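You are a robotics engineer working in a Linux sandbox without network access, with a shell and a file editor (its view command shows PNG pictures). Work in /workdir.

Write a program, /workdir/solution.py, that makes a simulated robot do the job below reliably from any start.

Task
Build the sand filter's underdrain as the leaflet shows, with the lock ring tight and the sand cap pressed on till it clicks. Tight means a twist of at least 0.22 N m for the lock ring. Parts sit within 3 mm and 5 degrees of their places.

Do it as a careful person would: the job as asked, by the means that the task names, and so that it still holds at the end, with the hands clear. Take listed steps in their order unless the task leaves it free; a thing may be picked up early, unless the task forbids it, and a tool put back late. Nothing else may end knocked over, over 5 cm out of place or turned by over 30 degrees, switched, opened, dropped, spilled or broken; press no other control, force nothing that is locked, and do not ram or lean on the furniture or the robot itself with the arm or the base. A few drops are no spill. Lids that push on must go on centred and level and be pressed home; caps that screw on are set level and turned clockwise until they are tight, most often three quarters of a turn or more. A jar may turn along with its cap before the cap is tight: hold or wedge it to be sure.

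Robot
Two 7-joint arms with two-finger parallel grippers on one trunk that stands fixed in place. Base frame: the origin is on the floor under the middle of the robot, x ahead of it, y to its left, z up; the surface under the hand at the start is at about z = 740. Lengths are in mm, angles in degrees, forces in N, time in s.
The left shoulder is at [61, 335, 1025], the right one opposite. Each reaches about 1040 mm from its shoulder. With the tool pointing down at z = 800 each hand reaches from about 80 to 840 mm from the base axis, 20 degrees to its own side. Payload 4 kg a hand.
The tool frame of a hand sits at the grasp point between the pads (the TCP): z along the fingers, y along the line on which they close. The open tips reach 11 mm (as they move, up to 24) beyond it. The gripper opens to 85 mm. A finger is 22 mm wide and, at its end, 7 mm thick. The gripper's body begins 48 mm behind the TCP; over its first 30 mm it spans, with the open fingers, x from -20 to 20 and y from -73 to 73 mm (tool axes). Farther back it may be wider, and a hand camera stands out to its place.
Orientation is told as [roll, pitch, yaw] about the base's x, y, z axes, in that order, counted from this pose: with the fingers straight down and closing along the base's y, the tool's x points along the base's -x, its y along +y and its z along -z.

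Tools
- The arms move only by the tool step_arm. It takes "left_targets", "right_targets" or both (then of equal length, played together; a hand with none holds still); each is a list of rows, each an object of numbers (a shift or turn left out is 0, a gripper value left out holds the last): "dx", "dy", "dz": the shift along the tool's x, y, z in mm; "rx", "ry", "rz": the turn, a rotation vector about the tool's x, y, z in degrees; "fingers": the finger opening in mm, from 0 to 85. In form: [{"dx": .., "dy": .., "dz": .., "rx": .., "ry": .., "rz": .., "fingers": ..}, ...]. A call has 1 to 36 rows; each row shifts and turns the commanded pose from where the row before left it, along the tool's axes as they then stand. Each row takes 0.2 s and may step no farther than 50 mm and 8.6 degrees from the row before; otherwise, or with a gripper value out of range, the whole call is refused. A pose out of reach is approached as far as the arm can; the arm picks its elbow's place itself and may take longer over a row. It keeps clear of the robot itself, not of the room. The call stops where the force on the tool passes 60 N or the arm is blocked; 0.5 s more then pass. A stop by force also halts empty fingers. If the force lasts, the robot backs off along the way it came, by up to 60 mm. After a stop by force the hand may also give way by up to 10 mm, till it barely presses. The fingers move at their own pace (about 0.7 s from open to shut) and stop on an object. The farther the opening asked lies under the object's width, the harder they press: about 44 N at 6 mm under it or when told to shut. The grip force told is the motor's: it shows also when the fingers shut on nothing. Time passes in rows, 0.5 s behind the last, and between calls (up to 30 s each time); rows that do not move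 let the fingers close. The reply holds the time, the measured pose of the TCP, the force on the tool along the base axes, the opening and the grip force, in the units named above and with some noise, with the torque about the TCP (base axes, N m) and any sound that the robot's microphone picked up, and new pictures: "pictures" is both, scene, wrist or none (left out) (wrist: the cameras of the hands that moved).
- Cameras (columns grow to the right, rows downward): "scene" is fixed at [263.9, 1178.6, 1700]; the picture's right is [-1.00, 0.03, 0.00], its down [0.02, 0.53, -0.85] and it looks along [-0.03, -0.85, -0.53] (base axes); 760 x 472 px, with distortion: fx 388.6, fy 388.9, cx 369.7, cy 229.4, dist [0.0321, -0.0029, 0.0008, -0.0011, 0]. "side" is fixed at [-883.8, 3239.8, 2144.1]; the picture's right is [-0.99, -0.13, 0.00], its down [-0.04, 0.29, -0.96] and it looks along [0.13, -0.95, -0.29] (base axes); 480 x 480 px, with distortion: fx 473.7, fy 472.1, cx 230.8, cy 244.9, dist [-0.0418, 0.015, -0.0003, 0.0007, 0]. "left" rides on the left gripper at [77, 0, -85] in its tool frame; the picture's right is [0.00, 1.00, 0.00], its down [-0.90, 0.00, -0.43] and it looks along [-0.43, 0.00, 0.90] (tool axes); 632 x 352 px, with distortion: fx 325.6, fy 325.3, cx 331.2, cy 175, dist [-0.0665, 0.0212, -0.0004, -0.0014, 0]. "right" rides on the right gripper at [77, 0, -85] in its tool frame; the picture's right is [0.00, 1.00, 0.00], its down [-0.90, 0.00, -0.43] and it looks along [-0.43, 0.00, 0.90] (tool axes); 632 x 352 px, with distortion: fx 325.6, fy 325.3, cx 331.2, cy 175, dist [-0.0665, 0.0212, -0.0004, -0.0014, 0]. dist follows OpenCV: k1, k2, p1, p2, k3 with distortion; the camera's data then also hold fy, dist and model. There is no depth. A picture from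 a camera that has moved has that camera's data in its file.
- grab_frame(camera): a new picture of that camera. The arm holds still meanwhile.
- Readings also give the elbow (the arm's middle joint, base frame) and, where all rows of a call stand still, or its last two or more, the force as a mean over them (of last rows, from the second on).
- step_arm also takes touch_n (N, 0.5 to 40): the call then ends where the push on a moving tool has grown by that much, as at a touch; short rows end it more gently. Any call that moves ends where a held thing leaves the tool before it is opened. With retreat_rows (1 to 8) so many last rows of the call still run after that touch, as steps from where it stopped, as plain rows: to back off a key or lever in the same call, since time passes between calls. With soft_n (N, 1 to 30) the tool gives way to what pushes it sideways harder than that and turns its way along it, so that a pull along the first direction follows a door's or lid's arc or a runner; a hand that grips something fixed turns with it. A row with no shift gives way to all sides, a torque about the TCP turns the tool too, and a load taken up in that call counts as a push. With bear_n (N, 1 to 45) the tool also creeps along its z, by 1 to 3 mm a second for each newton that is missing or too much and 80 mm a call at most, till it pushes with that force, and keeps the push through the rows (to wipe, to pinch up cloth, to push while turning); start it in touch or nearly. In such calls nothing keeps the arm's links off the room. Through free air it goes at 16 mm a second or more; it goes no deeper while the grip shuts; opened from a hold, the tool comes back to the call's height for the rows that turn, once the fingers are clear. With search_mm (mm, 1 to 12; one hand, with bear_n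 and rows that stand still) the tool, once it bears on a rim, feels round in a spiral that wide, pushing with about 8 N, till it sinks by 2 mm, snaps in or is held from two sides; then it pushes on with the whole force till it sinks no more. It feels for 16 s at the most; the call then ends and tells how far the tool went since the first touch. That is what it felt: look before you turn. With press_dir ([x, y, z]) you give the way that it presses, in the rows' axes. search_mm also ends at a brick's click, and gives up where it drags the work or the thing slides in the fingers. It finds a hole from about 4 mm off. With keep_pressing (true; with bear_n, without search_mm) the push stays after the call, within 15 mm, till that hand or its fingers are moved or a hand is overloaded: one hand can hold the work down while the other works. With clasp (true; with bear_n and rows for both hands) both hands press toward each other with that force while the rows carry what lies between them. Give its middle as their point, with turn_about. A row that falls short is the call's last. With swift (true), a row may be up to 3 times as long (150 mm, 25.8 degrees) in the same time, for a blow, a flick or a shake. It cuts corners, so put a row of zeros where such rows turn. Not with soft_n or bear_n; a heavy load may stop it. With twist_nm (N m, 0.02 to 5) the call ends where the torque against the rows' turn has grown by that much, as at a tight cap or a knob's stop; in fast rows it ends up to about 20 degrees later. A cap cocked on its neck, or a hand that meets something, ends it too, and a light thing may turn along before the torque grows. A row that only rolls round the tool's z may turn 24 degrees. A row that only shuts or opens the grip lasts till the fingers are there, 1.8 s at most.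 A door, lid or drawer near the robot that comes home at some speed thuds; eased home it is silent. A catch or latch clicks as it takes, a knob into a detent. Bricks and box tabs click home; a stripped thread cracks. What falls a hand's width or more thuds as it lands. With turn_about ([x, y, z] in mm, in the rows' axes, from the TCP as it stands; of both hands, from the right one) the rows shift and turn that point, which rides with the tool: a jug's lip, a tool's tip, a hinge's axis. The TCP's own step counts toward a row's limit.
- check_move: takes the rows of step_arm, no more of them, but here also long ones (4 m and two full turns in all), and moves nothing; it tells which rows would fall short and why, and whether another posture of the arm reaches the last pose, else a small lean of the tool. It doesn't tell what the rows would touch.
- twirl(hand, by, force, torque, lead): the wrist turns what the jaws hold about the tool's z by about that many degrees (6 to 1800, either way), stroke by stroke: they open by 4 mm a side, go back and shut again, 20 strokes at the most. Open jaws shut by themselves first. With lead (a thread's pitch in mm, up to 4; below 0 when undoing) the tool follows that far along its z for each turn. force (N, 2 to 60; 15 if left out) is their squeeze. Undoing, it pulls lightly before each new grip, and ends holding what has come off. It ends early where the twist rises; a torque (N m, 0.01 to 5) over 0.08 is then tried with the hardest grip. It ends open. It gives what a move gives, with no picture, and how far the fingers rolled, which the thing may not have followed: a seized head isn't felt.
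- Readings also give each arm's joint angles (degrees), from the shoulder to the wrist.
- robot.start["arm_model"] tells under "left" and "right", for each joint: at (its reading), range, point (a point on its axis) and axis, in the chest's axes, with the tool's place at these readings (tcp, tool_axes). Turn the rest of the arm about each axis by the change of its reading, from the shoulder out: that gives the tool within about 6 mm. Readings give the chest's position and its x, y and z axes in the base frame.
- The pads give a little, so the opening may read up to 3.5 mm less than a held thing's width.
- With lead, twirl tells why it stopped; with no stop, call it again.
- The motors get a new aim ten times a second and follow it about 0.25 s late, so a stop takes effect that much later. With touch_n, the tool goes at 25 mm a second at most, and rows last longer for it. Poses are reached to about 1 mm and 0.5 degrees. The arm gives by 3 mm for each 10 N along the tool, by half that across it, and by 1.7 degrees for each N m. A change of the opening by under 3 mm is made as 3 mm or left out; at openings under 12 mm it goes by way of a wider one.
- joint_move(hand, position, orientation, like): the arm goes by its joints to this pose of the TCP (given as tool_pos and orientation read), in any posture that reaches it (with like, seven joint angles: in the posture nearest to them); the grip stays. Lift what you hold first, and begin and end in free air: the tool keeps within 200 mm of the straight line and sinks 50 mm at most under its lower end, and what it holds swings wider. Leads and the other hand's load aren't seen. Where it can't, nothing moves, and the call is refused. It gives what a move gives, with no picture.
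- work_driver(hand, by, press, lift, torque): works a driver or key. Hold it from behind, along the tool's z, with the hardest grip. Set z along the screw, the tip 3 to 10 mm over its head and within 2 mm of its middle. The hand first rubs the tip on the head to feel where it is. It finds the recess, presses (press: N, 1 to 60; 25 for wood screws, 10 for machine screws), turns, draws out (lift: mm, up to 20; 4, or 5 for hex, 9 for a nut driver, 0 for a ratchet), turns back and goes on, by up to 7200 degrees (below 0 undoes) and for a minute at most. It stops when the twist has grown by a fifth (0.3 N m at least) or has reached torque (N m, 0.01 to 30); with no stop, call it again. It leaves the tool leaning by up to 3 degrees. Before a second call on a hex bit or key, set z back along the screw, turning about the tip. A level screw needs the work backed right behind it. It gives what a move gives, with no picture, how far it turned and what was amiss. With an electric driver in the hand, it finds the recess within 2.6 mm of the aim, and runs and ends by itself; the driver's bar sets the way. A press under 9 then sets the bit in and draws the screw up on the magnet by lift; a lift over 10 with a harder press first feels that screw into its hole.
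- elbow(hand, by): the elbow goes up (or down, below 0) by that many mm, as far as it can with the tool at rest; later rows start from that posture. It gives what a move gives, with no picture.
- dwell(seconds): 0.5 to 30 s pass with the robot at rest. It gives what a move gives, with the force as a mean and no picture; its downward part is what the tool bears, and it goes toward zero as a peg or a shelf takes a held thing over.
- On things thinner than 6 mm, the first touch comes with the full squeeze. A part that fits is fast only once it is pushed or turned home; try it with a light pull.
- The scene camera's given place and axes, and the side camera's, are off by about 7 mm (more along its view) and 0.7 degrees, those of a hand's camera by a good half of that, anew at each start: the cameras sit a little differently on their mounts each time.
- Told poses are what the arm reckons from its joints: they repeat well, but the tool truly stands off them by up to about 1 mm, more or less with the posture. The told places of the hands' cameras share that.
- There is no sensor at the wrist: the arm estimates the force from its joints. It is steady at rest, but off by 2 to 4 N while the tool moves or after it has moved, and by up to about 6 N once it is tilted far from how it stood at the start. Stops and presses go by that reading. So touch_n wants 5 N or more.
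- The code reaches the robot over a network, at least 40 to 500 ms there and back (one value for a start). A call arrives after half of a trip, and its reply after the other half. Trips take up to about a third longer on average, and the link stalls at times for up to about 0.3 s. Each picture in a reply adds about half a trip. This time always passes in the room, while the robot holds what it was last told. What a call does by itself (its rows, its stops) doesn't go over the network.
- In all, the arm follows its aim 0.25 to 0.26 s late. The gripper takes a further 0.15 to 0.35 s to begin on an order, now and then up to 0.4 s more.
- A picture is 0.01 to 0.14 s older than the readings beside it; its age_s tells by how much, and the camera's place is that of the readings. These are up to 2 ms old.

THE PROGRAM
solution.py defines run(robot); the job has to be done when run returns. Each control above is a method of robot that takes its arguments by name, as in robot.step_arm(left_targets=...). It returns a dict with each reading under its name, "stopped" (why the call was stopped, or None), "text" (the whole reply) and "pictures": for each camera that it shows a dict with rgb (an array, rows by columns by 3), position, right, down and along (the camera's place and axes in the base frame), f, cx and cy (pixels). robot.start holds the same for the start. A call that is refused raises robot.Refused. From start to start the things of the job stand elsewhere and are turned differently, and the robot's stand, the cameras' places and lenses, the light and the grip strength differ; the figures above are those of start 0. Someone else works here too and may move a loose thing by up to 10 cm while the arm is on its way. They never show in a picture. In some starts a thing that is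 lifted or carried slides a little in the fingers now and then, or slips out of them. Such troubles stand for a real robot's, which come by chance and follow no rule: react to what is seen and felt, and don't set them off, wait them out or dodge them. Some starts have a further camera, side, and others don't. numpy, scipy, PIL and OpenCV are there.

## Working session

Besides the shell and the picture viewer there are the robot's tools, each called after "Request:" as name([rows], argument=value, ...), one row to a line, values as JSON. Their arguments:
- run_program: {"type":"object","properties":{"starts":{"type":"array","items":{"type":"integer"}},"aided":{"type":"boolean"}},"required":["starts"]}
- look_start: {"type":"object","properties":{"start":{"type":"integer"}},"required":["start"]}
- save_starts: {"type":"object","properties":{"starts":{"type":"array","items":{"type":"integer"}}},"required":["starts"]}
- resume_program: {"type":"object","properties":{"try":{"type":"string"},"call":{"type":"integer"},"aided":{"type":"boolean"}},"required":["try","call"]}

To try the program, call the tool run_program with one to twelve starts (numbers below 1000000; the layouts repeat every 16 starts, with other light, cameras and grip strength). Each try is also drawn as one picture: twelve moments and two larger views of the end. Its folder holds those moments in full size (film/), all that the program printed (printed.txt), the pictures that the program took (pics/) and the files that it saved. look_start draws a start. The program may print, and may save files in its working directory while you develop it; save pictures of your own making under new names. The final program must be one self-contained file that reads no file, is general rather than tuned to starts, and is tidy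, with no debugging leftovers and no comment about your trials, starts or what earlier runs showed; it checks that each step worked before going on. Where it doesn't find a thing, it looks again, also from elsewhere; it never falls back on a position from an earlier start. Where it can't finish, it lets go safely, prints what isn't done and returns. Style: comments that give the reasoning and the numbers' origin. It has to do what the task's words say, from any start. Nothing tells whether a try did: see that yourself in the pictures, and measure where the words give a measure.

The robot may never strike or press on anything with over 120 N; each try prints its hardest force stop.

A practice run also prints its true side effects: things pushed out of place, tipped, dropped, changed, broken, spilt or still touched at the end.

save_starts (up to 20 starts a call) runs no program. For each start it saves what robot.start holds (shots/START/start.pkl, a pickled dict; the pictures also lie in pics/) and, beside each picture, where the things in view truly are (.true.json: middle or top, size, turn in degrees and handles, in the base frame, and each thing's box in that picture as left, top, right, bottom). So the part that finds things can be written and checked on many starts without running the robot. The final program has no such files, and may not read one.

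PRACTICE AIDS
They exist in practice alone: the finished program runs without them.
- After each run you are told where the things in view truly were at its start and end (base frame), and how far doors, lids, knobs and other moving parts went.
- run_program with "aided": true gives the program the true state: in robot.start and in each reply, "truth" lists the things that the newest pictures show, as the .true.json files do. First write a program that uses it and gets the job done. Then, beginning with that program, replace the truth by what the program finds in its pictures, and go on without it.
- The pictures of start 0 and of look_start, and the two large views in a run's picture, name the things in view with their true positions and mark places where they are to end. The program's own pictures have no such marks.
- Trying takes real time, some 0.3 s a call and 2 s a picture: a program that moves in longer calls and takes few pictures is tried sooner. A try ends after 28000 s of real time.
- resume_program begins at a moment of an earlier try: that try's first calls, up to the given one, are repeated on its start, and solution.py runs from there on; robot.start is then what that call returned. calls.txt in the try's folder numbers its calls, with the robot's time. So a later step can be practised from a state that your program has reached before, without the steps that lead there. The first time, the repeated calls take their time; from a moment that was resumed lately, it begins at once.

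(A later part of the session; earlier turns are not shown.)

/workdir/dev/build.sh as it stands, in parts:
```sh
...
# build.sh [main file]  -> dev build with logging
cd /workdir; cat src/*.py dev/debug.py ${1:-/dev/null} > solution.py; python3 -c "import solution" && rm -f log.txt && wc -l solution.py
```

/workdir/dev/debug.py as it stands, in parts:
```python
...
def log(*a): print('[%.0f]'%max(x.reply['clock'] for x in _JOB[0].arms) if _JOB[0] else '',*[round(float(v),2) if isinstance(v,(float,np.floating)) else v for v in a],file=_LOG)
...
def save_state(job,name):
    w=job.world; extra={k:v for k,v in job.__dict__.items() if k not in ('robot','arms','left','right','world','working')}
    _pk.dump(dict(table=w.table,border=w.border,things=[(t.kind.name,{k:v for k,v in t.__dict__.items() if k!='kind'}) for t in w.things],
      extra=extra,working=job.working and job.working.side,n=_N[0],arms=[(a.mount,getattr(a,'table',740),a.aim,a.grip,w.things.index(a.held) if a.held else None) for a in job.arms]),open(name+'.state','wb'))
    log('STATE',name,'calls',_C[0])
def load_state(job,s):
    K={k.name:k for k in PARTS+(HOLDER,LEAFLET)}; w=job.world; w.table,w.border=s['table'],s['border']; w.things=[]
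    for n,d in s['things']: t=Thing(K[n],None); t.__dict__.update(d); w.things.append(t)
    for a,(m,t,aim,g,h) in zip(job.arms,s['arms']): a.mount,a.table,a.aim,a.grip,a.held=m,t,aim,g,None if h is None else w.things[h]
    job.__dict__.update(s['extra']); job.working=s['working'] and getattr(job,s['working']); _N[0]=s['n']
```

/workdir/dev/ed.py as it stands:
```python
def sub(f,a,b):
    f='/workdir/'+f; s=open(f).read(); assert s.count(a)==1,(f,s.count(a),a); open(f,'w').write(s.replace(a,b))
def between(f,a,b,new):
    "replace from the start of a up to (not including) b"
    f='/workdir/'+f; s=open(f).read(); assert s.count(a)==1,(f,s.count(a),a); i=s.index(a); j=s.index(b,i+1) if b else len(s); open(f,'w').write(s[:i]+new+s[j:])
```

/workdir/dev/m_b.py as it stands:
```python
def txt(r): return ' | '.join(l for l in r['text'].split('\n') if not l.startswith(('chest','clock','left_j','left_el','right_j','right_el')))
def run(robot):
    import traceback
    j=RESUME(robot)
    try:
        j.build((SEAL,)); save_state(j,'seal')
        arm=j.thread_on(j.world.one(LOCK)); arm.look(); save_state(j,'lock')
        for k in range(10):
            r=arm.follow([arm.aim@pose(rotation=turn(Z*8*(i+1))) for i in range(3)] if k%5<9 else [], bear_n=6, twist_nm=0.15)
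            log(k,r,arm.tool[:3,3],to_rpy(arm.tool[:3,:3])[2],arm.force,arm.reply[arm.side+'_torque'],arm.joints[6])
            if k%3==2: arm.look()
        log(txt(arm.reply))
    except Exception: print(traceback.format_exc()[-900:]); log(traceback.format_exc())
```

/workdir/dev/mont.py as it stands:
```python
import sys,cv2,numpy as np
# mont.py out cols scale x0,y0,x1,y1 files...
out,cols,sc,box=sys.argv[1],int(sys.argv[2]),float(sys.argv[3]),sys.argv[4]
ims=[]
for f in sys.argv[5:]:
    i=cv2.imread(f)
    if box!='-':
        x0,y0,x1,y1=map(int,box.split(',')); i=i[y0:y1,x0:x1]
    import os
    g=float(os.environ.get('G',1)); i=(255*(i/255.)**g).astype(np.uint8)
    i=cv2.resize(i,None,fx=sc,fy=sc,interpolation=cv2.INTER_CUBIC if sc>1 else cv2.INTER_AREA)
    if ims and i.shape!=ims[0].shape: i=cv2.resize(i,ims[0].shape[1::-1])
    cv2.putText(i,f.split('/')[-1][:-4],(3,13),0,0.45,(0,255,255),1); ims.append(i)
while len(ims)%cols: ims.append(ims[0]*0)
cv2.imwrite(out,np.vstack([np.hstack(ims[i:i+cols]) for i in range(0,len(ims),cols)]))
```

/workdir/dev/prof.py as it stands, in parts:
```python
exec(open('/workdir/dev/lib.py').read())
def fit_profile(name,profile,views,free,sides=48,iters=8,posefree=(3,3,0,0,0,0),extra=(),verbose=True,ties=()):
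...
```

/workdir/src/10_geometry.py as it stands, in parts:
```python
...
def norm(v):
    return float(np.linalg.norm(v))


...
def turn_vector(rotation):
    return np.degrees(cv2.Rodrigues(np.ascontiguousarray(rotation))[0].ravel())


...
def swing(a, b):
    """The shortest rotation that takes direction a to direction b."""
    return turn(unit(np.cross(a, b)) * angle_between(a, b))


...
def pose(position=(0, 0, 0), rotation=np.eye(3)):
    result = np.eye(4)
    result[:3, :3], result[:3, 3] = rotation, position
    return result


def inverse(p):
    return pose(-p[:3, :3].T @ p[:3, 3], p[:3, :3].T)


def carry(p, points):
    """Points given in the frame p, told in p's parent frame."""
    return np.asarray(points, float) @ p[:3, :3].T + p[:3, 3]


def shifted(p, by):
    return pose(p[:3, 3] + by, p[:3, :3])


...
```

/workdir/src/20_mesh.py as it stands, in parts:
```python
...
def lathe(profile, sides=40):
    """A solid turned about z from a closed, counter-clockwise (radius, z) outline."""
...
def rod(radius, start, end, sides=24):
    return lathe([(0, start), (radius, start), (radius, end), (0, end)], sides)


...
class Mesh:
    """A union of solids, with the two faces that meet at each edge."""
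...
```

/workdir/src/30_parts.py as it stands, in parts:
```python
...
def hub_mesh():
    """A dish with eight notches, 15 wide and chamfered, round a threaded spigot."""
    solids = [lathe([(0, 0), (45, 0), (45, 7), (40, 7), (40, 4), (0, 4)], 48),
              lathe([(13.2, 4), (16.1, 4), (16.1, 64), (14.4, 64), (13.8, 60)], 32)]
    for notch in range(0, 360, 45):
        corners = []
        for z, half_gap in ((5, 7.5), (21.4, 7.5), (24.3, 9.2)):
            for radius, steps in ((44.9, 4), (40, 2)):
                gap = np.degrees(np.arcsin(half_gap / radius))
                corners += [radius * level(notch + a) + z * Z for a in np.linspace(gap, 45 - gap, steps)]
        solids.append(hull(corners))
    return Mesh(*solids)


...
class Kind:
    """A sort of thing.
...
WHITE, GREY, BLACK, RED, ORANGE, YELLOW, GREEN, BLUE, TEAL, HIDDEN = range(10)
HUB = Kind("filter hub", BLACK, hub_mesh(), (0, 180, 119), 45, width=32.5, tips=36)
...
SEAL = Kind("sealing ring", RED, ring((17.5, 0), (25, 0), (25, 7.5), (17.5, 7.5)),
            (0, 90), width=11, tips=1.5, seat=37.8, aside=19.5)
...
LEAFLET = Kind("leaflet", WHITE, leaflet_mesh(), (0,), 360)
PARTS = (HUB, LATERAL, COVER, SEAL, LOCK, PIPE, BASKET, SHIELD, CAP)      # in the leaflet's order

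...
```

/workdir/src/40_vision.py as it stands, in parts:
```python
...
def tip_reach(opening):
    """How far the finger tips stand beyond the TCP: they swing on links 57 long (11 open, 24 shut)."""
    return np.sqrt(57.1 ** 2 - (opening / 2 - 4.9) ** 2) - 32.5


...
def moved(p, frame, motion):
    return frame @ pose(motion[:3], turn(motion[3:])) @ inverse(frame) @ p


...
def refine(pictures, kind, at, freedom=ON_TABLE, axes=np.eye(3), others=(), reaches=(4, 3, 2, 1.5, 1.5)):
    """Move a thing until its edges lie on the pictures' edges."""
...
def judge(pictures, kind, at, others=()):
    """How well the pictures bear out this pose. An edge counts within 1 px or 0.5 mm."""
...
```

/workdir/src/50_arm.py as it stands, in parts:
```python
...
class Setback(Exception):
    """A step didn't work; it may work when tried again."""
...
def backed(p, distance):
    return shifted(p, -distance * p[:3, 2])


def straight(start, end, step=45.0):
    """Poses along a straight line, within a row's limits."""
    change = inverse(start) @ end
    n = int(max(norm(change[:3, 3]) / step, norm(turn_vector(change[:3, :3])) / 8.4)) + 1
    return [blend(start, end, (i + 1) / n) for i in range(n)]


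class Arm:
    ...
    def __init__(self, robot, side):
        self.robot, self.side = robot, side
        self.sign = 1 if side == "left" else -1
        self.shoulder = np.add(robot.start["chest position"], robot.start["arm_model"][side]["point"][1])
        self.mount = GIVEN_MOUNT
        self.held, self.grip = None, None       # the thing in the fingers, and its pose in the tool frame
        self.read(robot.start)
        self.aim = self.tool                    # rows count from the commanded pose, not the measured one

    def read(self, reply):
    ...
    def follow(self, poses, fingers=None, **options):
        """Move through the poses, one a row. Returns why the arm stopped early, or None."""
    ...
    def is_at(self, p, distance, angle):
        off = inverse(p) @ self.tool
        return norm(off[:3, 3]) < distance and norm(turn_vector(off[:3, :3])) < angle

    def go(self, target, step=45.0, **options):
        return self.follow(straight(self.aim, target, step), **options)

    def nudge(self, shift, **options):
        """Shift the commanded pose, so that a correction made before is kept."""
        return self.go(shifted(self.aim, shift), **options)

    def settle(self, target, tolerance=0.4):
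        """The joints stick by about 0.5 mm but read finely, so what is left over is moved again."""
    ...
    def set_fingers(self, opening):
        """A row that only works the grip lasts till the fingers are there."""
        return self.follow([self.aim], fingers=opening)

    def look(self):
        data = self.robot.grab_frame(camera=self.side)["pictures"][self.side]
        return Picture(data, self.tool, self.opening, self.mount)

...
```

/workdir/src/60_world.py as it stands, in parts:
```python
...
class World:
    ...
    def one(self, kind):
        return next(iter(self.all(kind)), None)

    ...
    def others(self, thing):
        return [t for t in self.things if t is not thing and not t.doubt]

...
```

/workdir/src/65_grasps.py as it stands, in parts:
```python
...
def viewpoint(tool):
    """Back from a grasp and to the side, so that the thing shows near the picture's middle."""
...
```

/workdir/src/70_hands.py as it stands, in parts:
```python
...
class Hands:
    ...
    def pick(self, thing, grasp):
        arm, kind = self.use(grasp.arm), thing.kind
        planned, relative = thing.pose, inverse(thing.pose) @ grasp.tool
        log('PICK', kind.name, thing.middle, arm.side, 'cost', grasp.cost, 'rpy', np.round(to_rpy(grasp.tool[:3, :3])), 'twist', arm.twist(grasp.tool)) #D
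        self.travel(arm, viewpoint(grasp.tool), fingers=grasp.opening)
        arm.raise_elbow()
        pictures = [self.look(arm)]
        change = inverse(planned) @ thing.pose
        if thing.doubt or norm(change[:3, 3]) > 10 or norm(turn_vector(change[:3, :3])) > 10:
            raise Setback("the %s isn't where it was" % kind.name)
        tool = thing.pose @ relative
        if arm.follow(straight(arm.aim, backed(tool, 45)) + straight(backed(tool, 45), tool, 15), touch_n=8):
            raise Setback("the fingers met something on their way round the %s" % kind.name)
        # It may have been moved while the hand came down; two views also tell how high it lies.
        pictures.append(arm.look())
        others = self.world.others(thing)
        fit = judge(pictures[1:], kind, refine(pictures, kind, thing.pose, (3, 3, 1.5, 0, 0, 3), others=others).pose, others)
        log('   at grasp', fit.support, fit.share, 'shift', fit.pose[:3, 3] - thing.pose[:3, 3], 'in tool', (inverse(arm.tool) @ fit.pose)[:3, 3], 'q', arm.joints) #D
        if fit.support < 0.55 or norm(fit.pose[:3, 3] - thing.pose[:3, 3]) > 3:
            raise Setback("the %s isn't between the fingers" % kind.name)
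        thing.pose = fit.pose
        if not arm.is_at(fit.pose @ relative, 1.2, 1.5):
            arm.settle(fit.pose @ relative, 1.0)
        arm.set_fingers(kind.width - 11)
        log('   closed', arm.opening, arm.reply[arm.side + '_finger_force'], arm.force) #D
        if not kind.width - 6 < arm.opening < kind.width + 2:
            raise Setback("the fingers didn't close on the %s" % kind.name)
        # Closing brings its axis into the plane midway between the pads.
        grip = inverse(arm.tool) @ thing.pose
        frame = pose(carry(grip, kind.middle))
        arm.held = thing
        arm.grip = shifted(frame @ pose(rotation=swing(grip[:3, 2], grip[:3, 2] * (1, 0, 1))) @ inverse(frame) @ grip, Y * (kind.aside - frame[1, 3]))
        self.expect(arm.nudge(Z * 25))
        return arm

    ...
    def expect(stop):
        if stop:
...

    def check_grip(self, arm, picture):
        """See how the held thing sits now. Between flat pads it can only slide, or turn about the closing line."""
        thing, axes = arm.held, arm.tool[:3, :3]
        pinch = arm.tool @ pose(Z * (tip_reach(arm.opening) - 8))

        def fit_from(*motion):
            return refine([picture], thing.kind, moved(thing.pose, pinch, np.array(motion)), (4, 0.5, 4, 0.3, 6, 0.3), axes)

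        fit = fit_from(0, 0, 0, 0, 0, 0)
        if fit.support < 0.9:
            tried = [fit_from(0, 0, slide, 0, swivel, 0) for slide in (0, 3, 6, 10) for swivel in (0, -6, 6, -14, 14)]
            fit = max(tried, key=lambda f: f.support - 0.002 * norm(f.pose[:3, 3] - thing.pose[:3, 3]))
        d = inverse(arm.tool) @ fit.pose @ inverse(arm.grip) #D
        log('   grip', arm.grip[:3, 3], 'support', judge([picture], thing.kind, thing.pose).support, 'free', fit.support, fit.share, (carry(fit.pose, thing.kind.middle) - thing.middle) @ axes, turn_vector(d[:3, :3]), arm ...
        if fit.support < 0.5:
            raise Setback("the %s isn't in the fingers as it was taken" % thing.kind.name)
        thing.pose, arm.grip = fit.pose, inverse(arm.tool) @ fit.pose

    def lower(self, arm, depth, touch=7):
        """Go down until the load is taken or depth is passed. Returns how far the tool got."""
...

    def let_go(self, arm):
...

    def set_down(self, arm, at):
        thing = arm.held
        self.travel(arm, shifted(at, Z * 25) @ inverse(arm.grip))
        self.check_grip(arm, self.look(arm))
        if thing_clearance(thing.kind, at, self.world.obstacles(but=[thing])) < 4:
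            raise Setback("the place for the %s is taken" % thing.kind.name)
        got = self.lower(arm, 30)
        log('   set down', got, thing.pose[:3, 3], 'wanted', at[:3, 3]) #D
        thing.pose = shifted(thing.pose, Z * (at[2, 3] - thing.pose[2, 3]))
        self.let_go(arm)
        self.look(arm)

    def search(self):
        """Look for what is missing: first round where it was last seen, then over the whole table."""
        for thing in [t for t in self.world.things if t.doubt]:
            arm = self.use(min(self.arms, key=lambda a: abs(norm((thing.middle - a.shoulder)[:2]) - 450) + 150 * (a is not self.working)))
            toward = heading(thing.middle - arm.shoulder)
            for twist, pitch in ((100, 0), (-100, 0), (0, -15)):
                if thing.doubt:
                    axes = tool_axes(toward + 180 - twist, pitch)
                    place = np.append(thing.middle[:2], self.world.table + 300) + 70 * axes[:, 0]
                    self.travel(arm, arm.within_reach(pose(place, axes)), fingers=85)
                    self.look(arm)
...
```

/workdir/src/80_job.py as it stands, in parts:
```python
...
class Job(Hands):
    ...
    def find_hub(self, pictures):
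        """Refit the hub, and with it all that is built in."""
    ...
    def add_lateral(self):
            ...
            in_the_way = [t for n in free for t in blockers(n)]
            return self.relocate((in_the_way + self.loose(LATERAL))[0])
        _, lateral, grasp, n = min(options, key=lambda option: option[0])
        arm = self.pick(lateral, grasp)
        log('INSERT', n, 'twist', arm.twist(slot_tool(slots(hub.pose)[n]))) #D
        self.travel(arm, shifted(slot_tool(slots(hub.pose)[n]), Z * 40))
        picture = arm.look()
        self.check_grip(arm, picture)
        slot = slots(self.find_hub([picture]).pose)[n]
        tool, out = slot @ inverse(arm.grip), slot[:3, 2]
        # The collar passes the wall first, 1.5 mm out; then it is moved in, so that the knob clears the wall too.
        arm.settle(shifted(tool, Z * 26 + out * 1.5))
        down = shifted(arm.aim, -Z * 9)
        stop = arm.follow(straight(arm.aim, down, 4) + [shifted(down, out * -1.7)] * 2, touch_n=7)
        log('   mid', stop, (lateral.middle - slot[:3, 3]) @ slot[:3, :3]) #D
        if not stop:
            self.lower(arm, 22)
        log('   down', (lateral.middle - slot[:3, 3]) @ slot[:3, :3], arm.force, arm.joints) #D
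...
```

View /tmp/a.png

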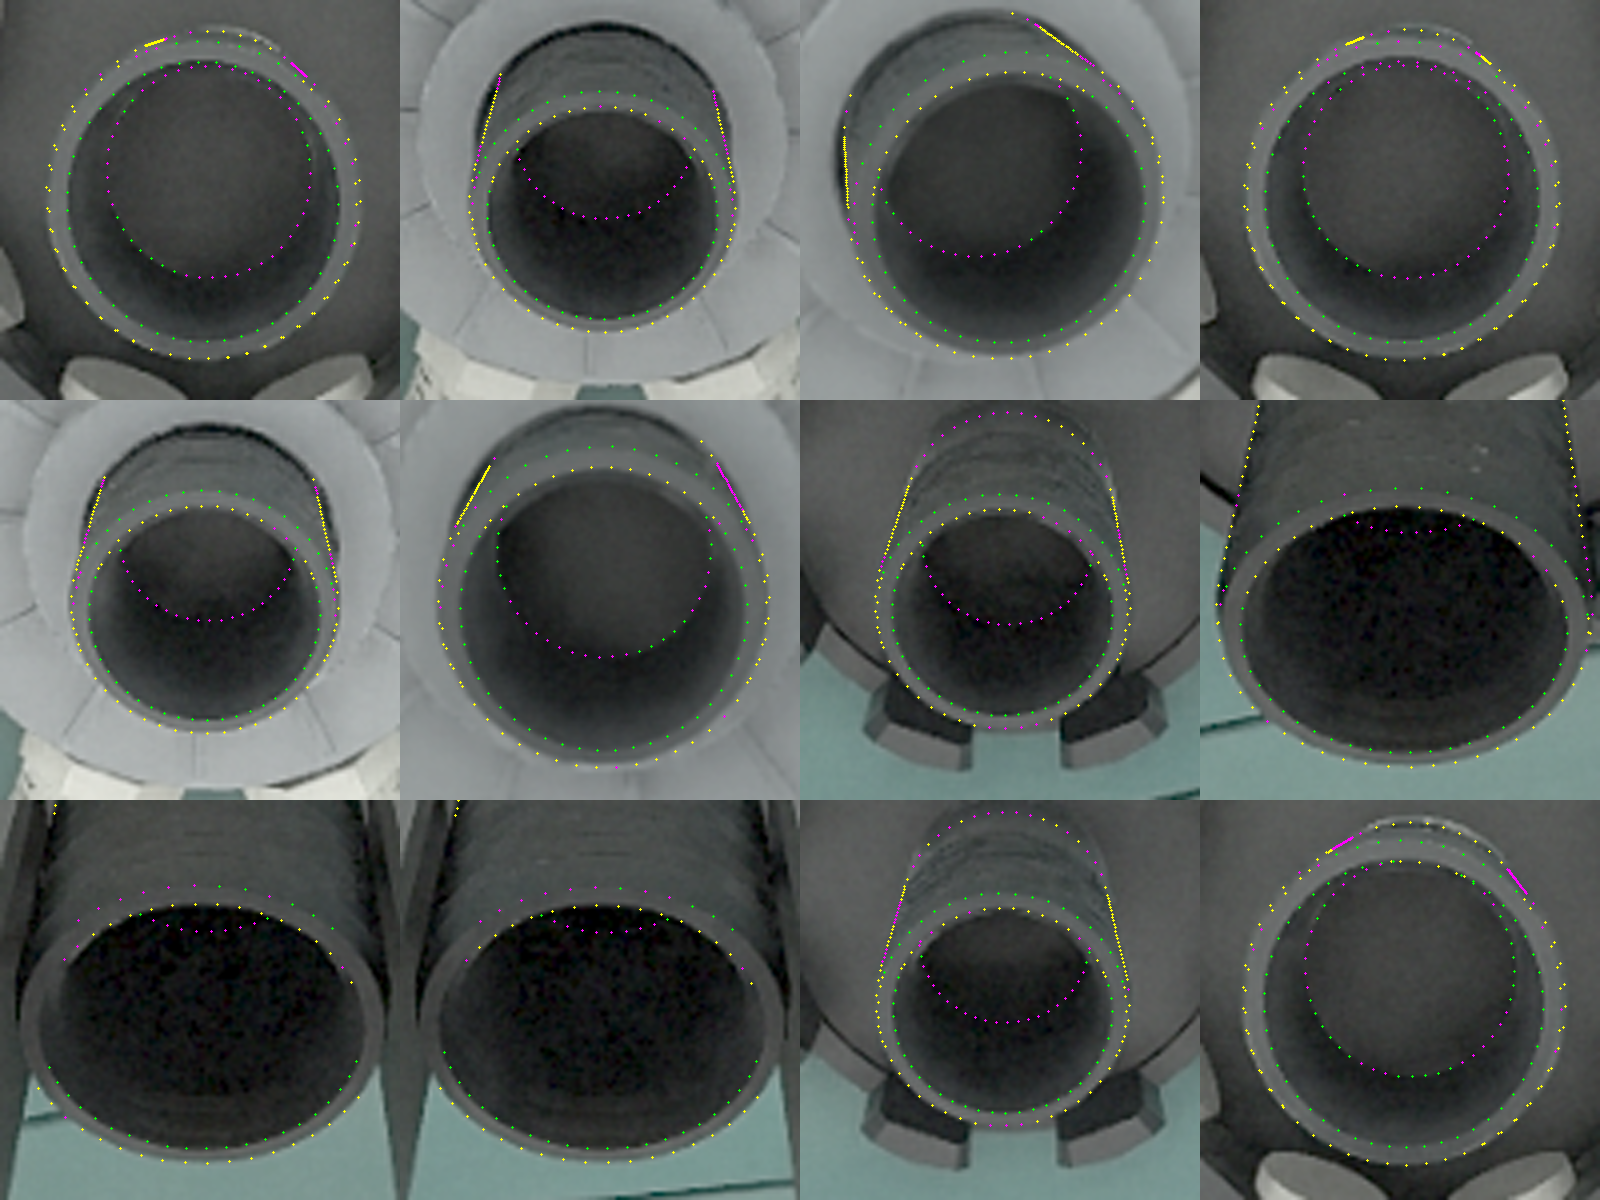

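```bash
cd /workdir && python3 - <<'EOF'
import sys; sys.path.insert(0,'/workdir/dev')
from ed import *
sub('src/30_parts.py','lathe([(13.2, 4), (16.1, 4), (16.1, 64), (14.4, 64), (13.8, 60)], 32)]','lathe([(0, 4), (16.2, 4), (16.5, 40), (16.5, 61), (16, 64), (14.05, 64), (0, 5)], 32)]')
sub('src/30_parts.py','''PARTS = (HUB''','''MOUTH = Kind("spigot's mouth", BLACK, Mesh(rod(14.05, 63.9, 64, 64)), (0,))
PARTS = (HUB''')
sub('src/50_arm.py','''        self.read(robot.start)
''','''        self.bias = np.eye(4)                   # how far off that thing's pose a fit from so near lands
        self.read(robot.start)
''')
between('src/70_hands.py','''        pictures = [self.look(arm)]''','''        arm.set_fingers(kind.width - 11)''','''        self.look(arm)
        change = inverse(planned) @ thing.pose
        if thing.doubt or norm(change[:3, 3]) > 10 or norm(turn_vector(change[:3, :3])) > 10:
            raise Setback("the %s isn't where it was" % kind.name)
        tool = thing.pose @ relative
        if arm.follow(straight(arm.aim, backed(tool, 45)) + straight(backed(tool, 45), tool, 15), touch_n=8):
            raise Setback("the fingers met something on their way round the %s" % kind.name)
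        if not arm.is_at(tool, 1.0, 1.0):
            arm.settle(tool, 0.8)
        # It may have been moved while the hand came down. This slanting view is less exact than
        # the one from above, so it serves as the reference for later views of the held thing.
        fit = refine([arm.look()], kind, thing.pose, (4, 2, 4, 0.3, 6, 2), arm.tool[:3, :3], self.world.others(thing))
        log('   at grasp', fit.support, fit.share, 'shift', (carry(fit.pose, kind.middle) - thing.middle) @ arm.tool[:3, :3], turn_vector(fit.pose[:3, :3] @ thing.pose[:3, :3].T) @ arm.tool[:3, :3], 'in tool', (inverse(arm.tool) @ thing.pose)[:3, 3], 'q', arm.joints) #D
        if fit.support < 0.55 or norm(carry(fit.pose, kind.middle) - thing.middle) > 4:
            raise Setback("the %s isn't between the fingers" % kind.name)
        arm.bias = inverse(thing.pose) @ fit.pose
''')
sub('src/70_hands.py','''            return refine([picture], thing.kind, moved(thing.pose, pinch, np.array(motion)), (4, 0.5, 4, 0.3, 6, 0.3), axes)
''','''            start = moved(thing.pose @ arm.bias, pinch, np.array(motion))
            fit = refine([picture], thing.kind, start, (4, 1, 4, 0.3, 6, 0.3), axes)
            return fit._replace(pose=fit.pose @ inverse(arm.bias))
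''')
sub('src/70_hands.py',"'support', judge([picture], thing.kind, thing.pose).support, 'free'","'free'")
sub('src/70_hands.py','''        thing.pose, arm.grip = fit.pose, inverse(arm.tool) @ fit.pose
''','''        arm.hold(thing, fit.pose)
''')
between('src/70_hands.py','''        # Closing brings its axis''','''        self.expect(arm.nudge(Z * 25))''','''        arm.hold(thing, thing.pose)
''')
sub('src/50_arm.py','''    def look(self):''','''    def hold(self, thing, at):
        """Note that a thing is held at about this pose. The pads keep its axis square to their closing line."""
        grip = inverse(self.tool) @ at
        frame = pose(carry(grip, thing.kind.middle))
        grip = frame @ pose(rotation=swing(grip[:3, 2], grip[:3, 2] * (1, 0, 1))) @ inverse(frame) @ grip
        self.held, self.grip = thing, shifted(grip, Y * (thing.kind.aside - frame[1, 3]))
        thing.pose = self.tool @ self.grip

    def look(self):''')
sub('src/80_job.py','''            self.find_hub([picture])
        else:''','''            fit = refine([picture], MOUTH, post.pose, reaches=(5, 3, 2, 1.5))
            log('   mouth', fit.support, fit.share, fit.pose[:3, 3], fit.pose[:3, 3] - post.pose[:3, 3]) #D
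            post.pose = fit.pose
        else:''')
sub('src/80_job.py','''            self.let_go(arm)
            arm.look()
''','''            self.let_go(arm)
            arm.look()
            if thing.kind is SEAL:
                hub = self.world.one(HUB)
                opening = 37
                arm.go(pose(hub.pose[:3, 3] + Z * (72 + tip_reach(opening)), arm.aim[:3, :3]), fingers=opening)
                arm.settle(pose(hub.pose[:3, 3] + Z * (68 + tip_reach(opening)), arm.aim[:3, :3]))
                self.lower(arm, 30, 10)
                log('   pushed', arm.tool[2, 3] - tip_reach(arm.opening) - self.world.table, arm.opening) #D
                thing.pose = shifted(hub.pose, Z * SEAL.seat)
                arm.go(viewpoint(arm.aim))
                arm.look()
''')
sub('dev/debug.py',"arms=[(a.mount,getattr(a,'table',740),a.aim,a.grip,","arms=[(a.mount,getattr(a,'table',740),a.aim,(a.grip,a.bias),")
sub('dev/debug.py',"a.mount,a.table,a.aim,a.grip,a.held=m,t,aim,g,None if h is None else w.things[h]","a.mount,a.table,a.aim,(a.grip,a.bias),a.held=m,t,aim,g if isinstance(g,tuple) else (g,np.eye(4)),None if h is None else w.things[h]")
EOF
dev/resume.sh runs/011_start3/cover.state dev/m_b.py
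```

```text
1607 solution.py
```

Request:
resume_program(try="011_start3", call=250)

```text
start 3: the program ran to its end; ended at 546 s after 49 calls; force stops 1, the hardest at 60 N; side effects: drain cover is still touched; drain ring is still touched; picture: runs/014_start3/film.png
truly, at the start (base frame, mm): filter hub middle [606.0, 113.0, 772.0], turned -104.0 degrees; slotted lateral middle [336.0, 166.0, 754.0], turned -167.0 degrees; slotted lateral middle [756.0, 300.0, 754.0], turned 149.0 degrees; slotted lateral middle [397.0, 282.0, 754.0], turned -63.0 degrees; slotted lateral middle [356.0, 8.0, 754.0], turned -96.0 degrees; slotted lateral middle [301.0, 296.0, 754.0], turned -49.0 degrees; slotted lateral middle [606.0, 426.0, 754.0], turned -6.0 degrees; slotted lateral middle [450.0, 81.0, 754.0], turned 129.0 degrees; slotted lateral middle [529.0, 315.0, 754.0], turned -46.0 degrees; hub cover middle [487.0, -104.0, 747.0], turned -168.0 degrees; standpipe middle [487.0, -455.0, 827.0], turned 102.0 degrees; diffuser basket middle [601.0, -262.0, 756.0], turned 101.0 degrees; diffuser shield middle [306.0, -123.0, 746.0], turned 94.0 degrees; lock ring middle [594.0, -118.0, 748.0], turned -97.0 degrees; sand cap middle [463.0, -200.0, 751.0], turned -58.0 degrees; leaflet middle [808.0, 0.0, 873.0], turned -85.0 degrees
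truly, at the end (base frame, mm): filter hub middle [486.0, 82.0, 774.0], turned -104.0 degrees; slotted lateral middle [406.0, 104.0, 754.0], turned 163.0 degrees; slotted lateral middle [440.0, 151.0, 754.0], turned 125.0 degrees; slotted lateral middle [463.0, 0.0, 755.0], turned -108.0 degrees; slotted lateral middle [527.0, 7.0, 755.0], turned -63.0 degrees; slotted lateral middle [569.0, 64.0, 755.0], turned -9.0 degrees; slotted lateral middle [558.0, 124.0, 754.0], turned 31.0 degrees; slotted lateral middle [508.0, 162.0, 754.0], turned 75.0 degrees; slotted lateral middle [414.0, 36.0, 755.0], turned -147.0 degrees; hub cover middle [486.0, 81.0, 773.0], turned -159.0 degrees; sealing ring middle [485.0, 81.0, 784.0], turned 75.0 degrees; standpipe middle [487.0, -455.0, 827.0], turned 102.0 degrees; diffuser basket middle [601.0, -262.0, 756.0], turned 101.0 degrees; diffuser shield middle [306.0, -123.0, 746.0], turned 94.0 degrees; lock ring middle [486.0, 83.0, 805.0], turned 90.0 degrees; leaflet middle [808.0, 0.0, 873.0], turned -85.0 degrees
```

```bash
cd /workdir && grep -v 'settle' runs/014_start3/log.txt | cut -c1-700 | tail -52; G=0.8 python3 dev/mont.py /tmp/a.png 3 0.8 60,0,600,352 $(ls runs/014_start3/p0*.png | tail -n +4)
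```

```text
[478] PICK sealing ring [ 378.84 -361.99  744.18] right cost 6.03 rpy [  0.  -0. 180.] twist -1.29
[484]   pic 82 right [ 358.3 -341.9  837.6]
[488]   pic 83 right [ 379.6 -340.5  766.8]
[488]    at grasp 0.91 0.77 shift [-0.27  0.04  1.61] [-0.02 -1.3  -0.  ] in tool [ 0.3  19.24 26.27] q [-7.6, 33.4, -6.9, 130.0, 11.8, 17.2, -9.6]
[490]    closed 10.1 24.5 [ 0.4 -0.2  2. ]
[491] THREAD sealing ring [521.15  88.23 804.59]
[494]   pic 84 right [475.5  76.2 851.7]
[494]    grip [ 0.09 19.5  26.67] free 0.86 0.63 [-1.07 -0.2   4.34] [ 0.03  0.82 -0.  ] 10.1
[494]    mouth 1.0 1.0 [520.6   88.71 740.59] [-0.8   0.29  0.  ]
[500]    lowered [-0.07  0.24 60.42] seat 37.8 [-1.  -2.1  4.7]
[503]   pic 85 right [492.9  90.8 901. ]
[510]    pushed 60.7 37.7
[512]   pic 86 right [504.6  75.6 894. ]
[512] STATE seal calls 24
[512] PICK lock ring [ 592.34 -118.28  748.43] right cost 0.14 rpy [   0.   -0. -165.] twist 7.2
[515]   pic 87 right [ 572.1 -123.4  833.6]
[520]   pic 88 right [ 593.3 -118.3  764.4]
[520]    at grasp 0.88 1.0 shift [-0.71 -0.18  2.01] [-0.04 -1.03 -0.  ] in tool [ 0.27 -0.65 23.96] q [15.7, 53.7, -11.1, 77.4, 11.7, 50.1, -15.0]
[522]    closed 55.2 24.1 [-1.  -0.8  2.5]
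[522] THREAD lock ring [520.35  88.52 804.59]
[525]   pic 89 right [485.8  59.4 850.1]
[525]    grip [-0.33  0.   24.47] free 0.9 0.82 [ 0.54 -0.2  -0.23] [-0.01  0.04  0.  ] 55.2
[525]    mouth 0.21 1.0 [520.05  88.89 740.59] [-0.55  0.18  0.  ]
[530]    lowered [ 0.23  0.21 63.83] seat 45.3 [-0.1 -0.2  1.4]
[530]   pic 90 right [519.9  88.8 828.5]
[530] STATE lock calls 36
[531] 0 None [520.2  88.7 828.3] -164.3 [-0.8 -1.2  6.8] [0.04, -0.16, 0.08] -32.8
[533] 1 None [520.1  88.7 828. ] 172.0 [-0.7 -0.1  3.9] [-0.18, -0.15, -0.03] -53.4
[535]    follow right {'bear_n': 6, 'twist_nm': 0.15} [519.4  88.5 823.3] F [ 0.3 -0.5  1.7] open 55.2 stopped in row 3 (right hand): the torque grew by the amount asked; the commanded pose is now the measured one
[535] 2 stopped in row 3 (right hand): the torque grew by the amount asked; the commanded pose is now the measured one [519.4  88.5 823.3] 149.8 [ 0.3 -0.5  1.7] [0.22, 0.15, 0.13] -72.7
[535]   pic 91 right [519.4  88.5 823.3]
[537] 3 None [520.1  89.3 822. ] 125.5 [-0.2 -2.8  2.1] [0.34, -0.08, 0.09] -93.8
[538] 4 None [520.   88.6 820.7] 101.5 [ 0.9 -0.3  4.3] [-0.24, 0.2, 0.22] -114.7
[540] 5 None [519.7  88.7 820.5] 77.6 [0.2 0.1 6.1] [-0.26, 0.26, 0.24] -135.6
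[540]   pic 92 right [519.7  88.7 820.5]
[541] 6 None [519.   89.3 820.4] 53.6 [-1.2  0.4  4.5] [-0.38, -0.17, 0.31] -156.5
[543] 7 None [520.   88.8 819.5] 29.5 [-1.1 -0.8  4.6] [0.08, -0.11, 0.32] -176.4
[544]    follow right {'bear_n': 6, 'twist_nm': 0.15} [478.   80.4 791.2] F [ 0.6 -0.3  6. ] open 53.5 right hand out of reach, approached as far as the arm can: row 3 (row 3: joint 7 at its end (1 is at the shoulder); short by 0.0 mm and 5.0 degrees) | stops so far: 1, the hardest at 60 N | stopped in row 3 (right hand): the force on the tool passed its limit at 60 N (the readings are from after the stop); the commanded pose is 
[544] 8 stopped in row 3 (right hand): the force on the tool passed its limit at 60 N (the readings are from after the stop); the commanded pose is now the measured one [478.   80.4 791.2] 15.1 [ 0.6 -0.3  6. ] [0.14, 0.04, 0.31] -176.3
[544]   pic 93 right [478.   80.4 791.2]
[546]    follow right {'bear_n': 6, 'twist_nm': 0.15} [477.9  80.5 791.2] F [-0.1 -0.6  5.4] open 53.5 right hand out of reach, approached as far as the arm can: row 1 (row 1: joint 7 at its end (1 is at the shoulder); short by 0.0 mm and 8.0 degrees) | stops so far: 1, the hardest at 60 N
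[546] 9 None [477.9  80.5 791.2] 15.0 [-0.1 -0.6  5.4] [0.17, 0.07, 0.35] -176.1
[546] left_tool_pos: [329.6, 519.9, 1069.8] | left_orientation: [0.0, 0.1, 150.0] | left_force: [0.2, -1.4, 0.1] | left_torque: [0.35, 0.13, -0.04] | left_opening: 66.0 | left_finger_force: 0.1 | right_tool_pos: [477.9, 80.5, 791.2] | right_orientation: [-2.3, 6.8, 15.0] | right_force: [-0.1, -0.6, 5.4] | right_torque: [0.17, 0.07, 0.35] | right_opening: 53.5 | right_finger_force: 24.6 | right hand out of reach, approached as far as the arm can: row 1 (row 1: joint 7 at its end (1 is at the shoulder); short by 0.0 mm and 8.0 degrees) | right joints allow a turn about the tool's z of: [0.0, -360.0] | stops so far: 1, the hardest at 60 N
```

View /tmp/a.png

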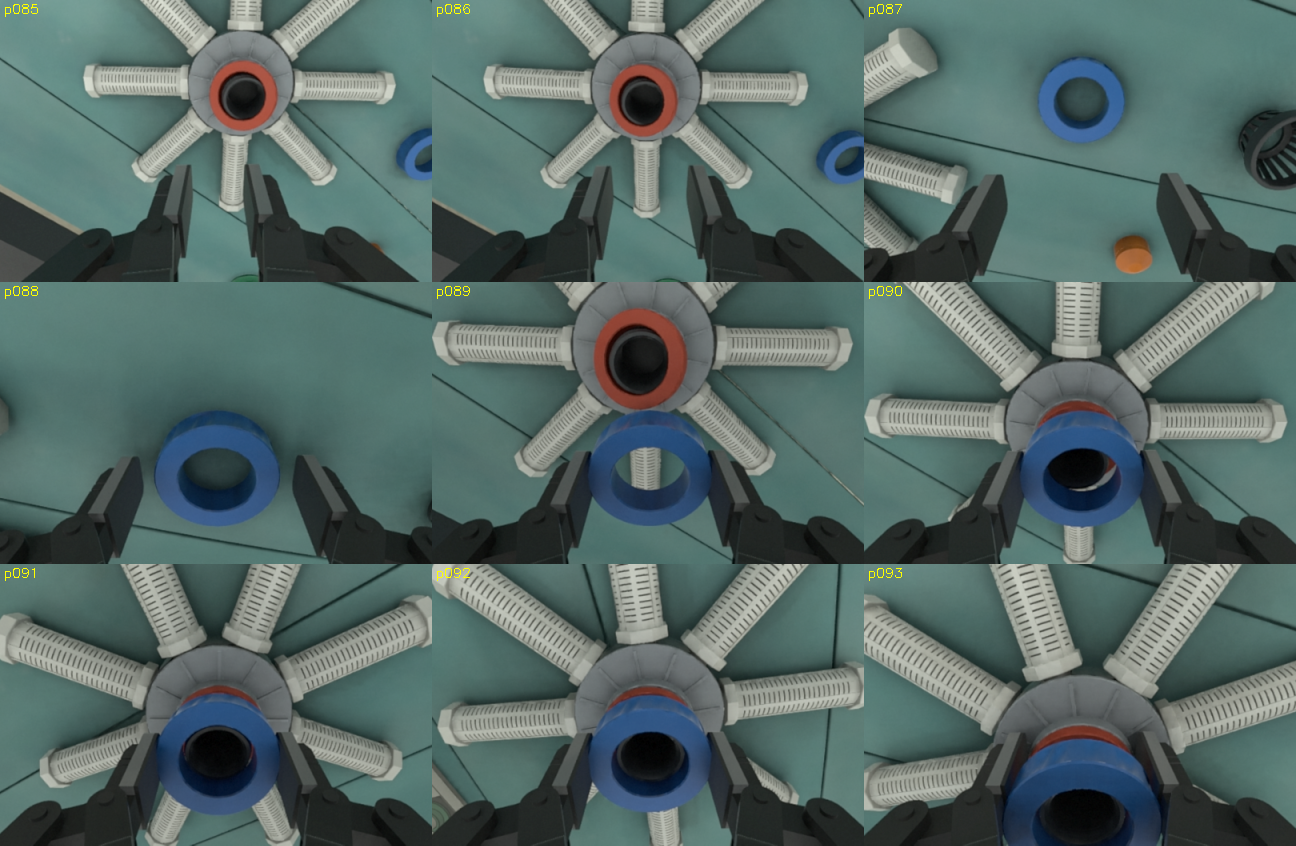

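```bash
cd /workdir && ls && wc -l src/*.py dev/*.py
```

```text
dev
pics
runs
shots
solution.py
src
start0
    90 src/10_geometry.py
    98 src/20_mesh.py
   115 src/30_parts.py
   329 src/40_vision.py
   207 src/50_arm.py
   173 src/60_world.py
    44 src/65_grasps.py
   231 src/70_hands.py
   247 src/80_job.py
    57 dev/base.py
    34 dev/colstat.py
    55 dev/debug.py
     5 dev/ed.py
    40 dev/lib.py
     8 dev/m_a.py
    13 dev/m_b.py
    19 dev/m_c.py
     5 dev/m_prep.py
    60 dev/meas.py
    27 dev/meas1.py
    38 dev/meas2.py
    15 dev/mont.py
    27 dev/prof.py
    21 dev/rect.py
    20 dev/t_detect.py
  1978 total
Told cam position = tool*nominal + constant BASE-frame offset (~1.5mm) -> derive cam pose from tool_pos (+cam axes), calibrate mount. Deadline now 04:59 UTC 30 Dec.
Source is split in src/NN_*.py, concatenated by dev/build.sh into solution.py
Measured (dev/meas*.py): hub R45, wall ri40, notch floor z7, teeth top 24.3, halfwidth 7.5, chamfer 1.7x3, floor z4, spigot r16 (thread 16.4 from z~32), bore top r14.4, H64.
lateral (centre 0): knob -50..-46 r9.25; neck ..-38.3 r7; collar ..-32; tube r12.3; end 42.5..50; seated centre 84.1 from hub axis (+-0.7).
cover r17.5..44.2 rim h3, boss r25.8 h13.5; lock r17.4..27.8 h16; seal r17.5..25 h7.5; shield r13..29 rim1.5 boss r17.7 from z3.5 to 12; cap r16.5 h15.5 cone to r6.4 at 22.6; basket bottom r~19, ring r25..28.5 z22..32; pipe r10..12.5 h175 collar r16.3 z113..116
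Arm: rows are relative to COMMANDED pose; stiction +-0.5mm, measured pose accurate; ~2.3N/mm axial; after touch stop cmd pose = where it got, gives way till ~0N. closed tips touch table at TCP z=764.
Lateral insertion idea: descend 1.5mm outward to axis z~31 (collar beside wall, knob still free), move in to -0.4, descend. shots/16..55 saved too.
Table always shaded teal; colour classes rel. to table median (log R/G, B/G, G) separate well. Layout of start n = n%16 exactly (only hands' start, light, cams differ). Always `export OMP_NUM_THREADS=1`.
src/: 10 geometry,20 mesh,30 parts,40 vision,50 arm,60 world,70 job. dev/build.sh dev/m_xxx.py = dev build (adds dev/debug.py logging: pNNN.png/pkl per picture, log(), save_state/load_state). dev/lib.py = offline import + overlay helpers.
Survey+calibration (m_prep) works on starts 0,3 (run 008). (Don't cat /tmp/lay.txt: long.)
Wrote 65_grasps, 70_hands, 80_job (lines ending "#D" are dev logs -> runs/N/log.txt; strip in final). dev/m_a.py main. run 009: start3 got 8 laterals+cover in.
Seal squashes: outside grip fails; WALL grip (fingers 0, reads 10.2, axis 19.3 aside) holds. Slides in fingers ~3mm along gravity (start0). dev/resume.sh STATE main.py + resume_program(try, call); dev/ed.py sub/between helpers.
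```

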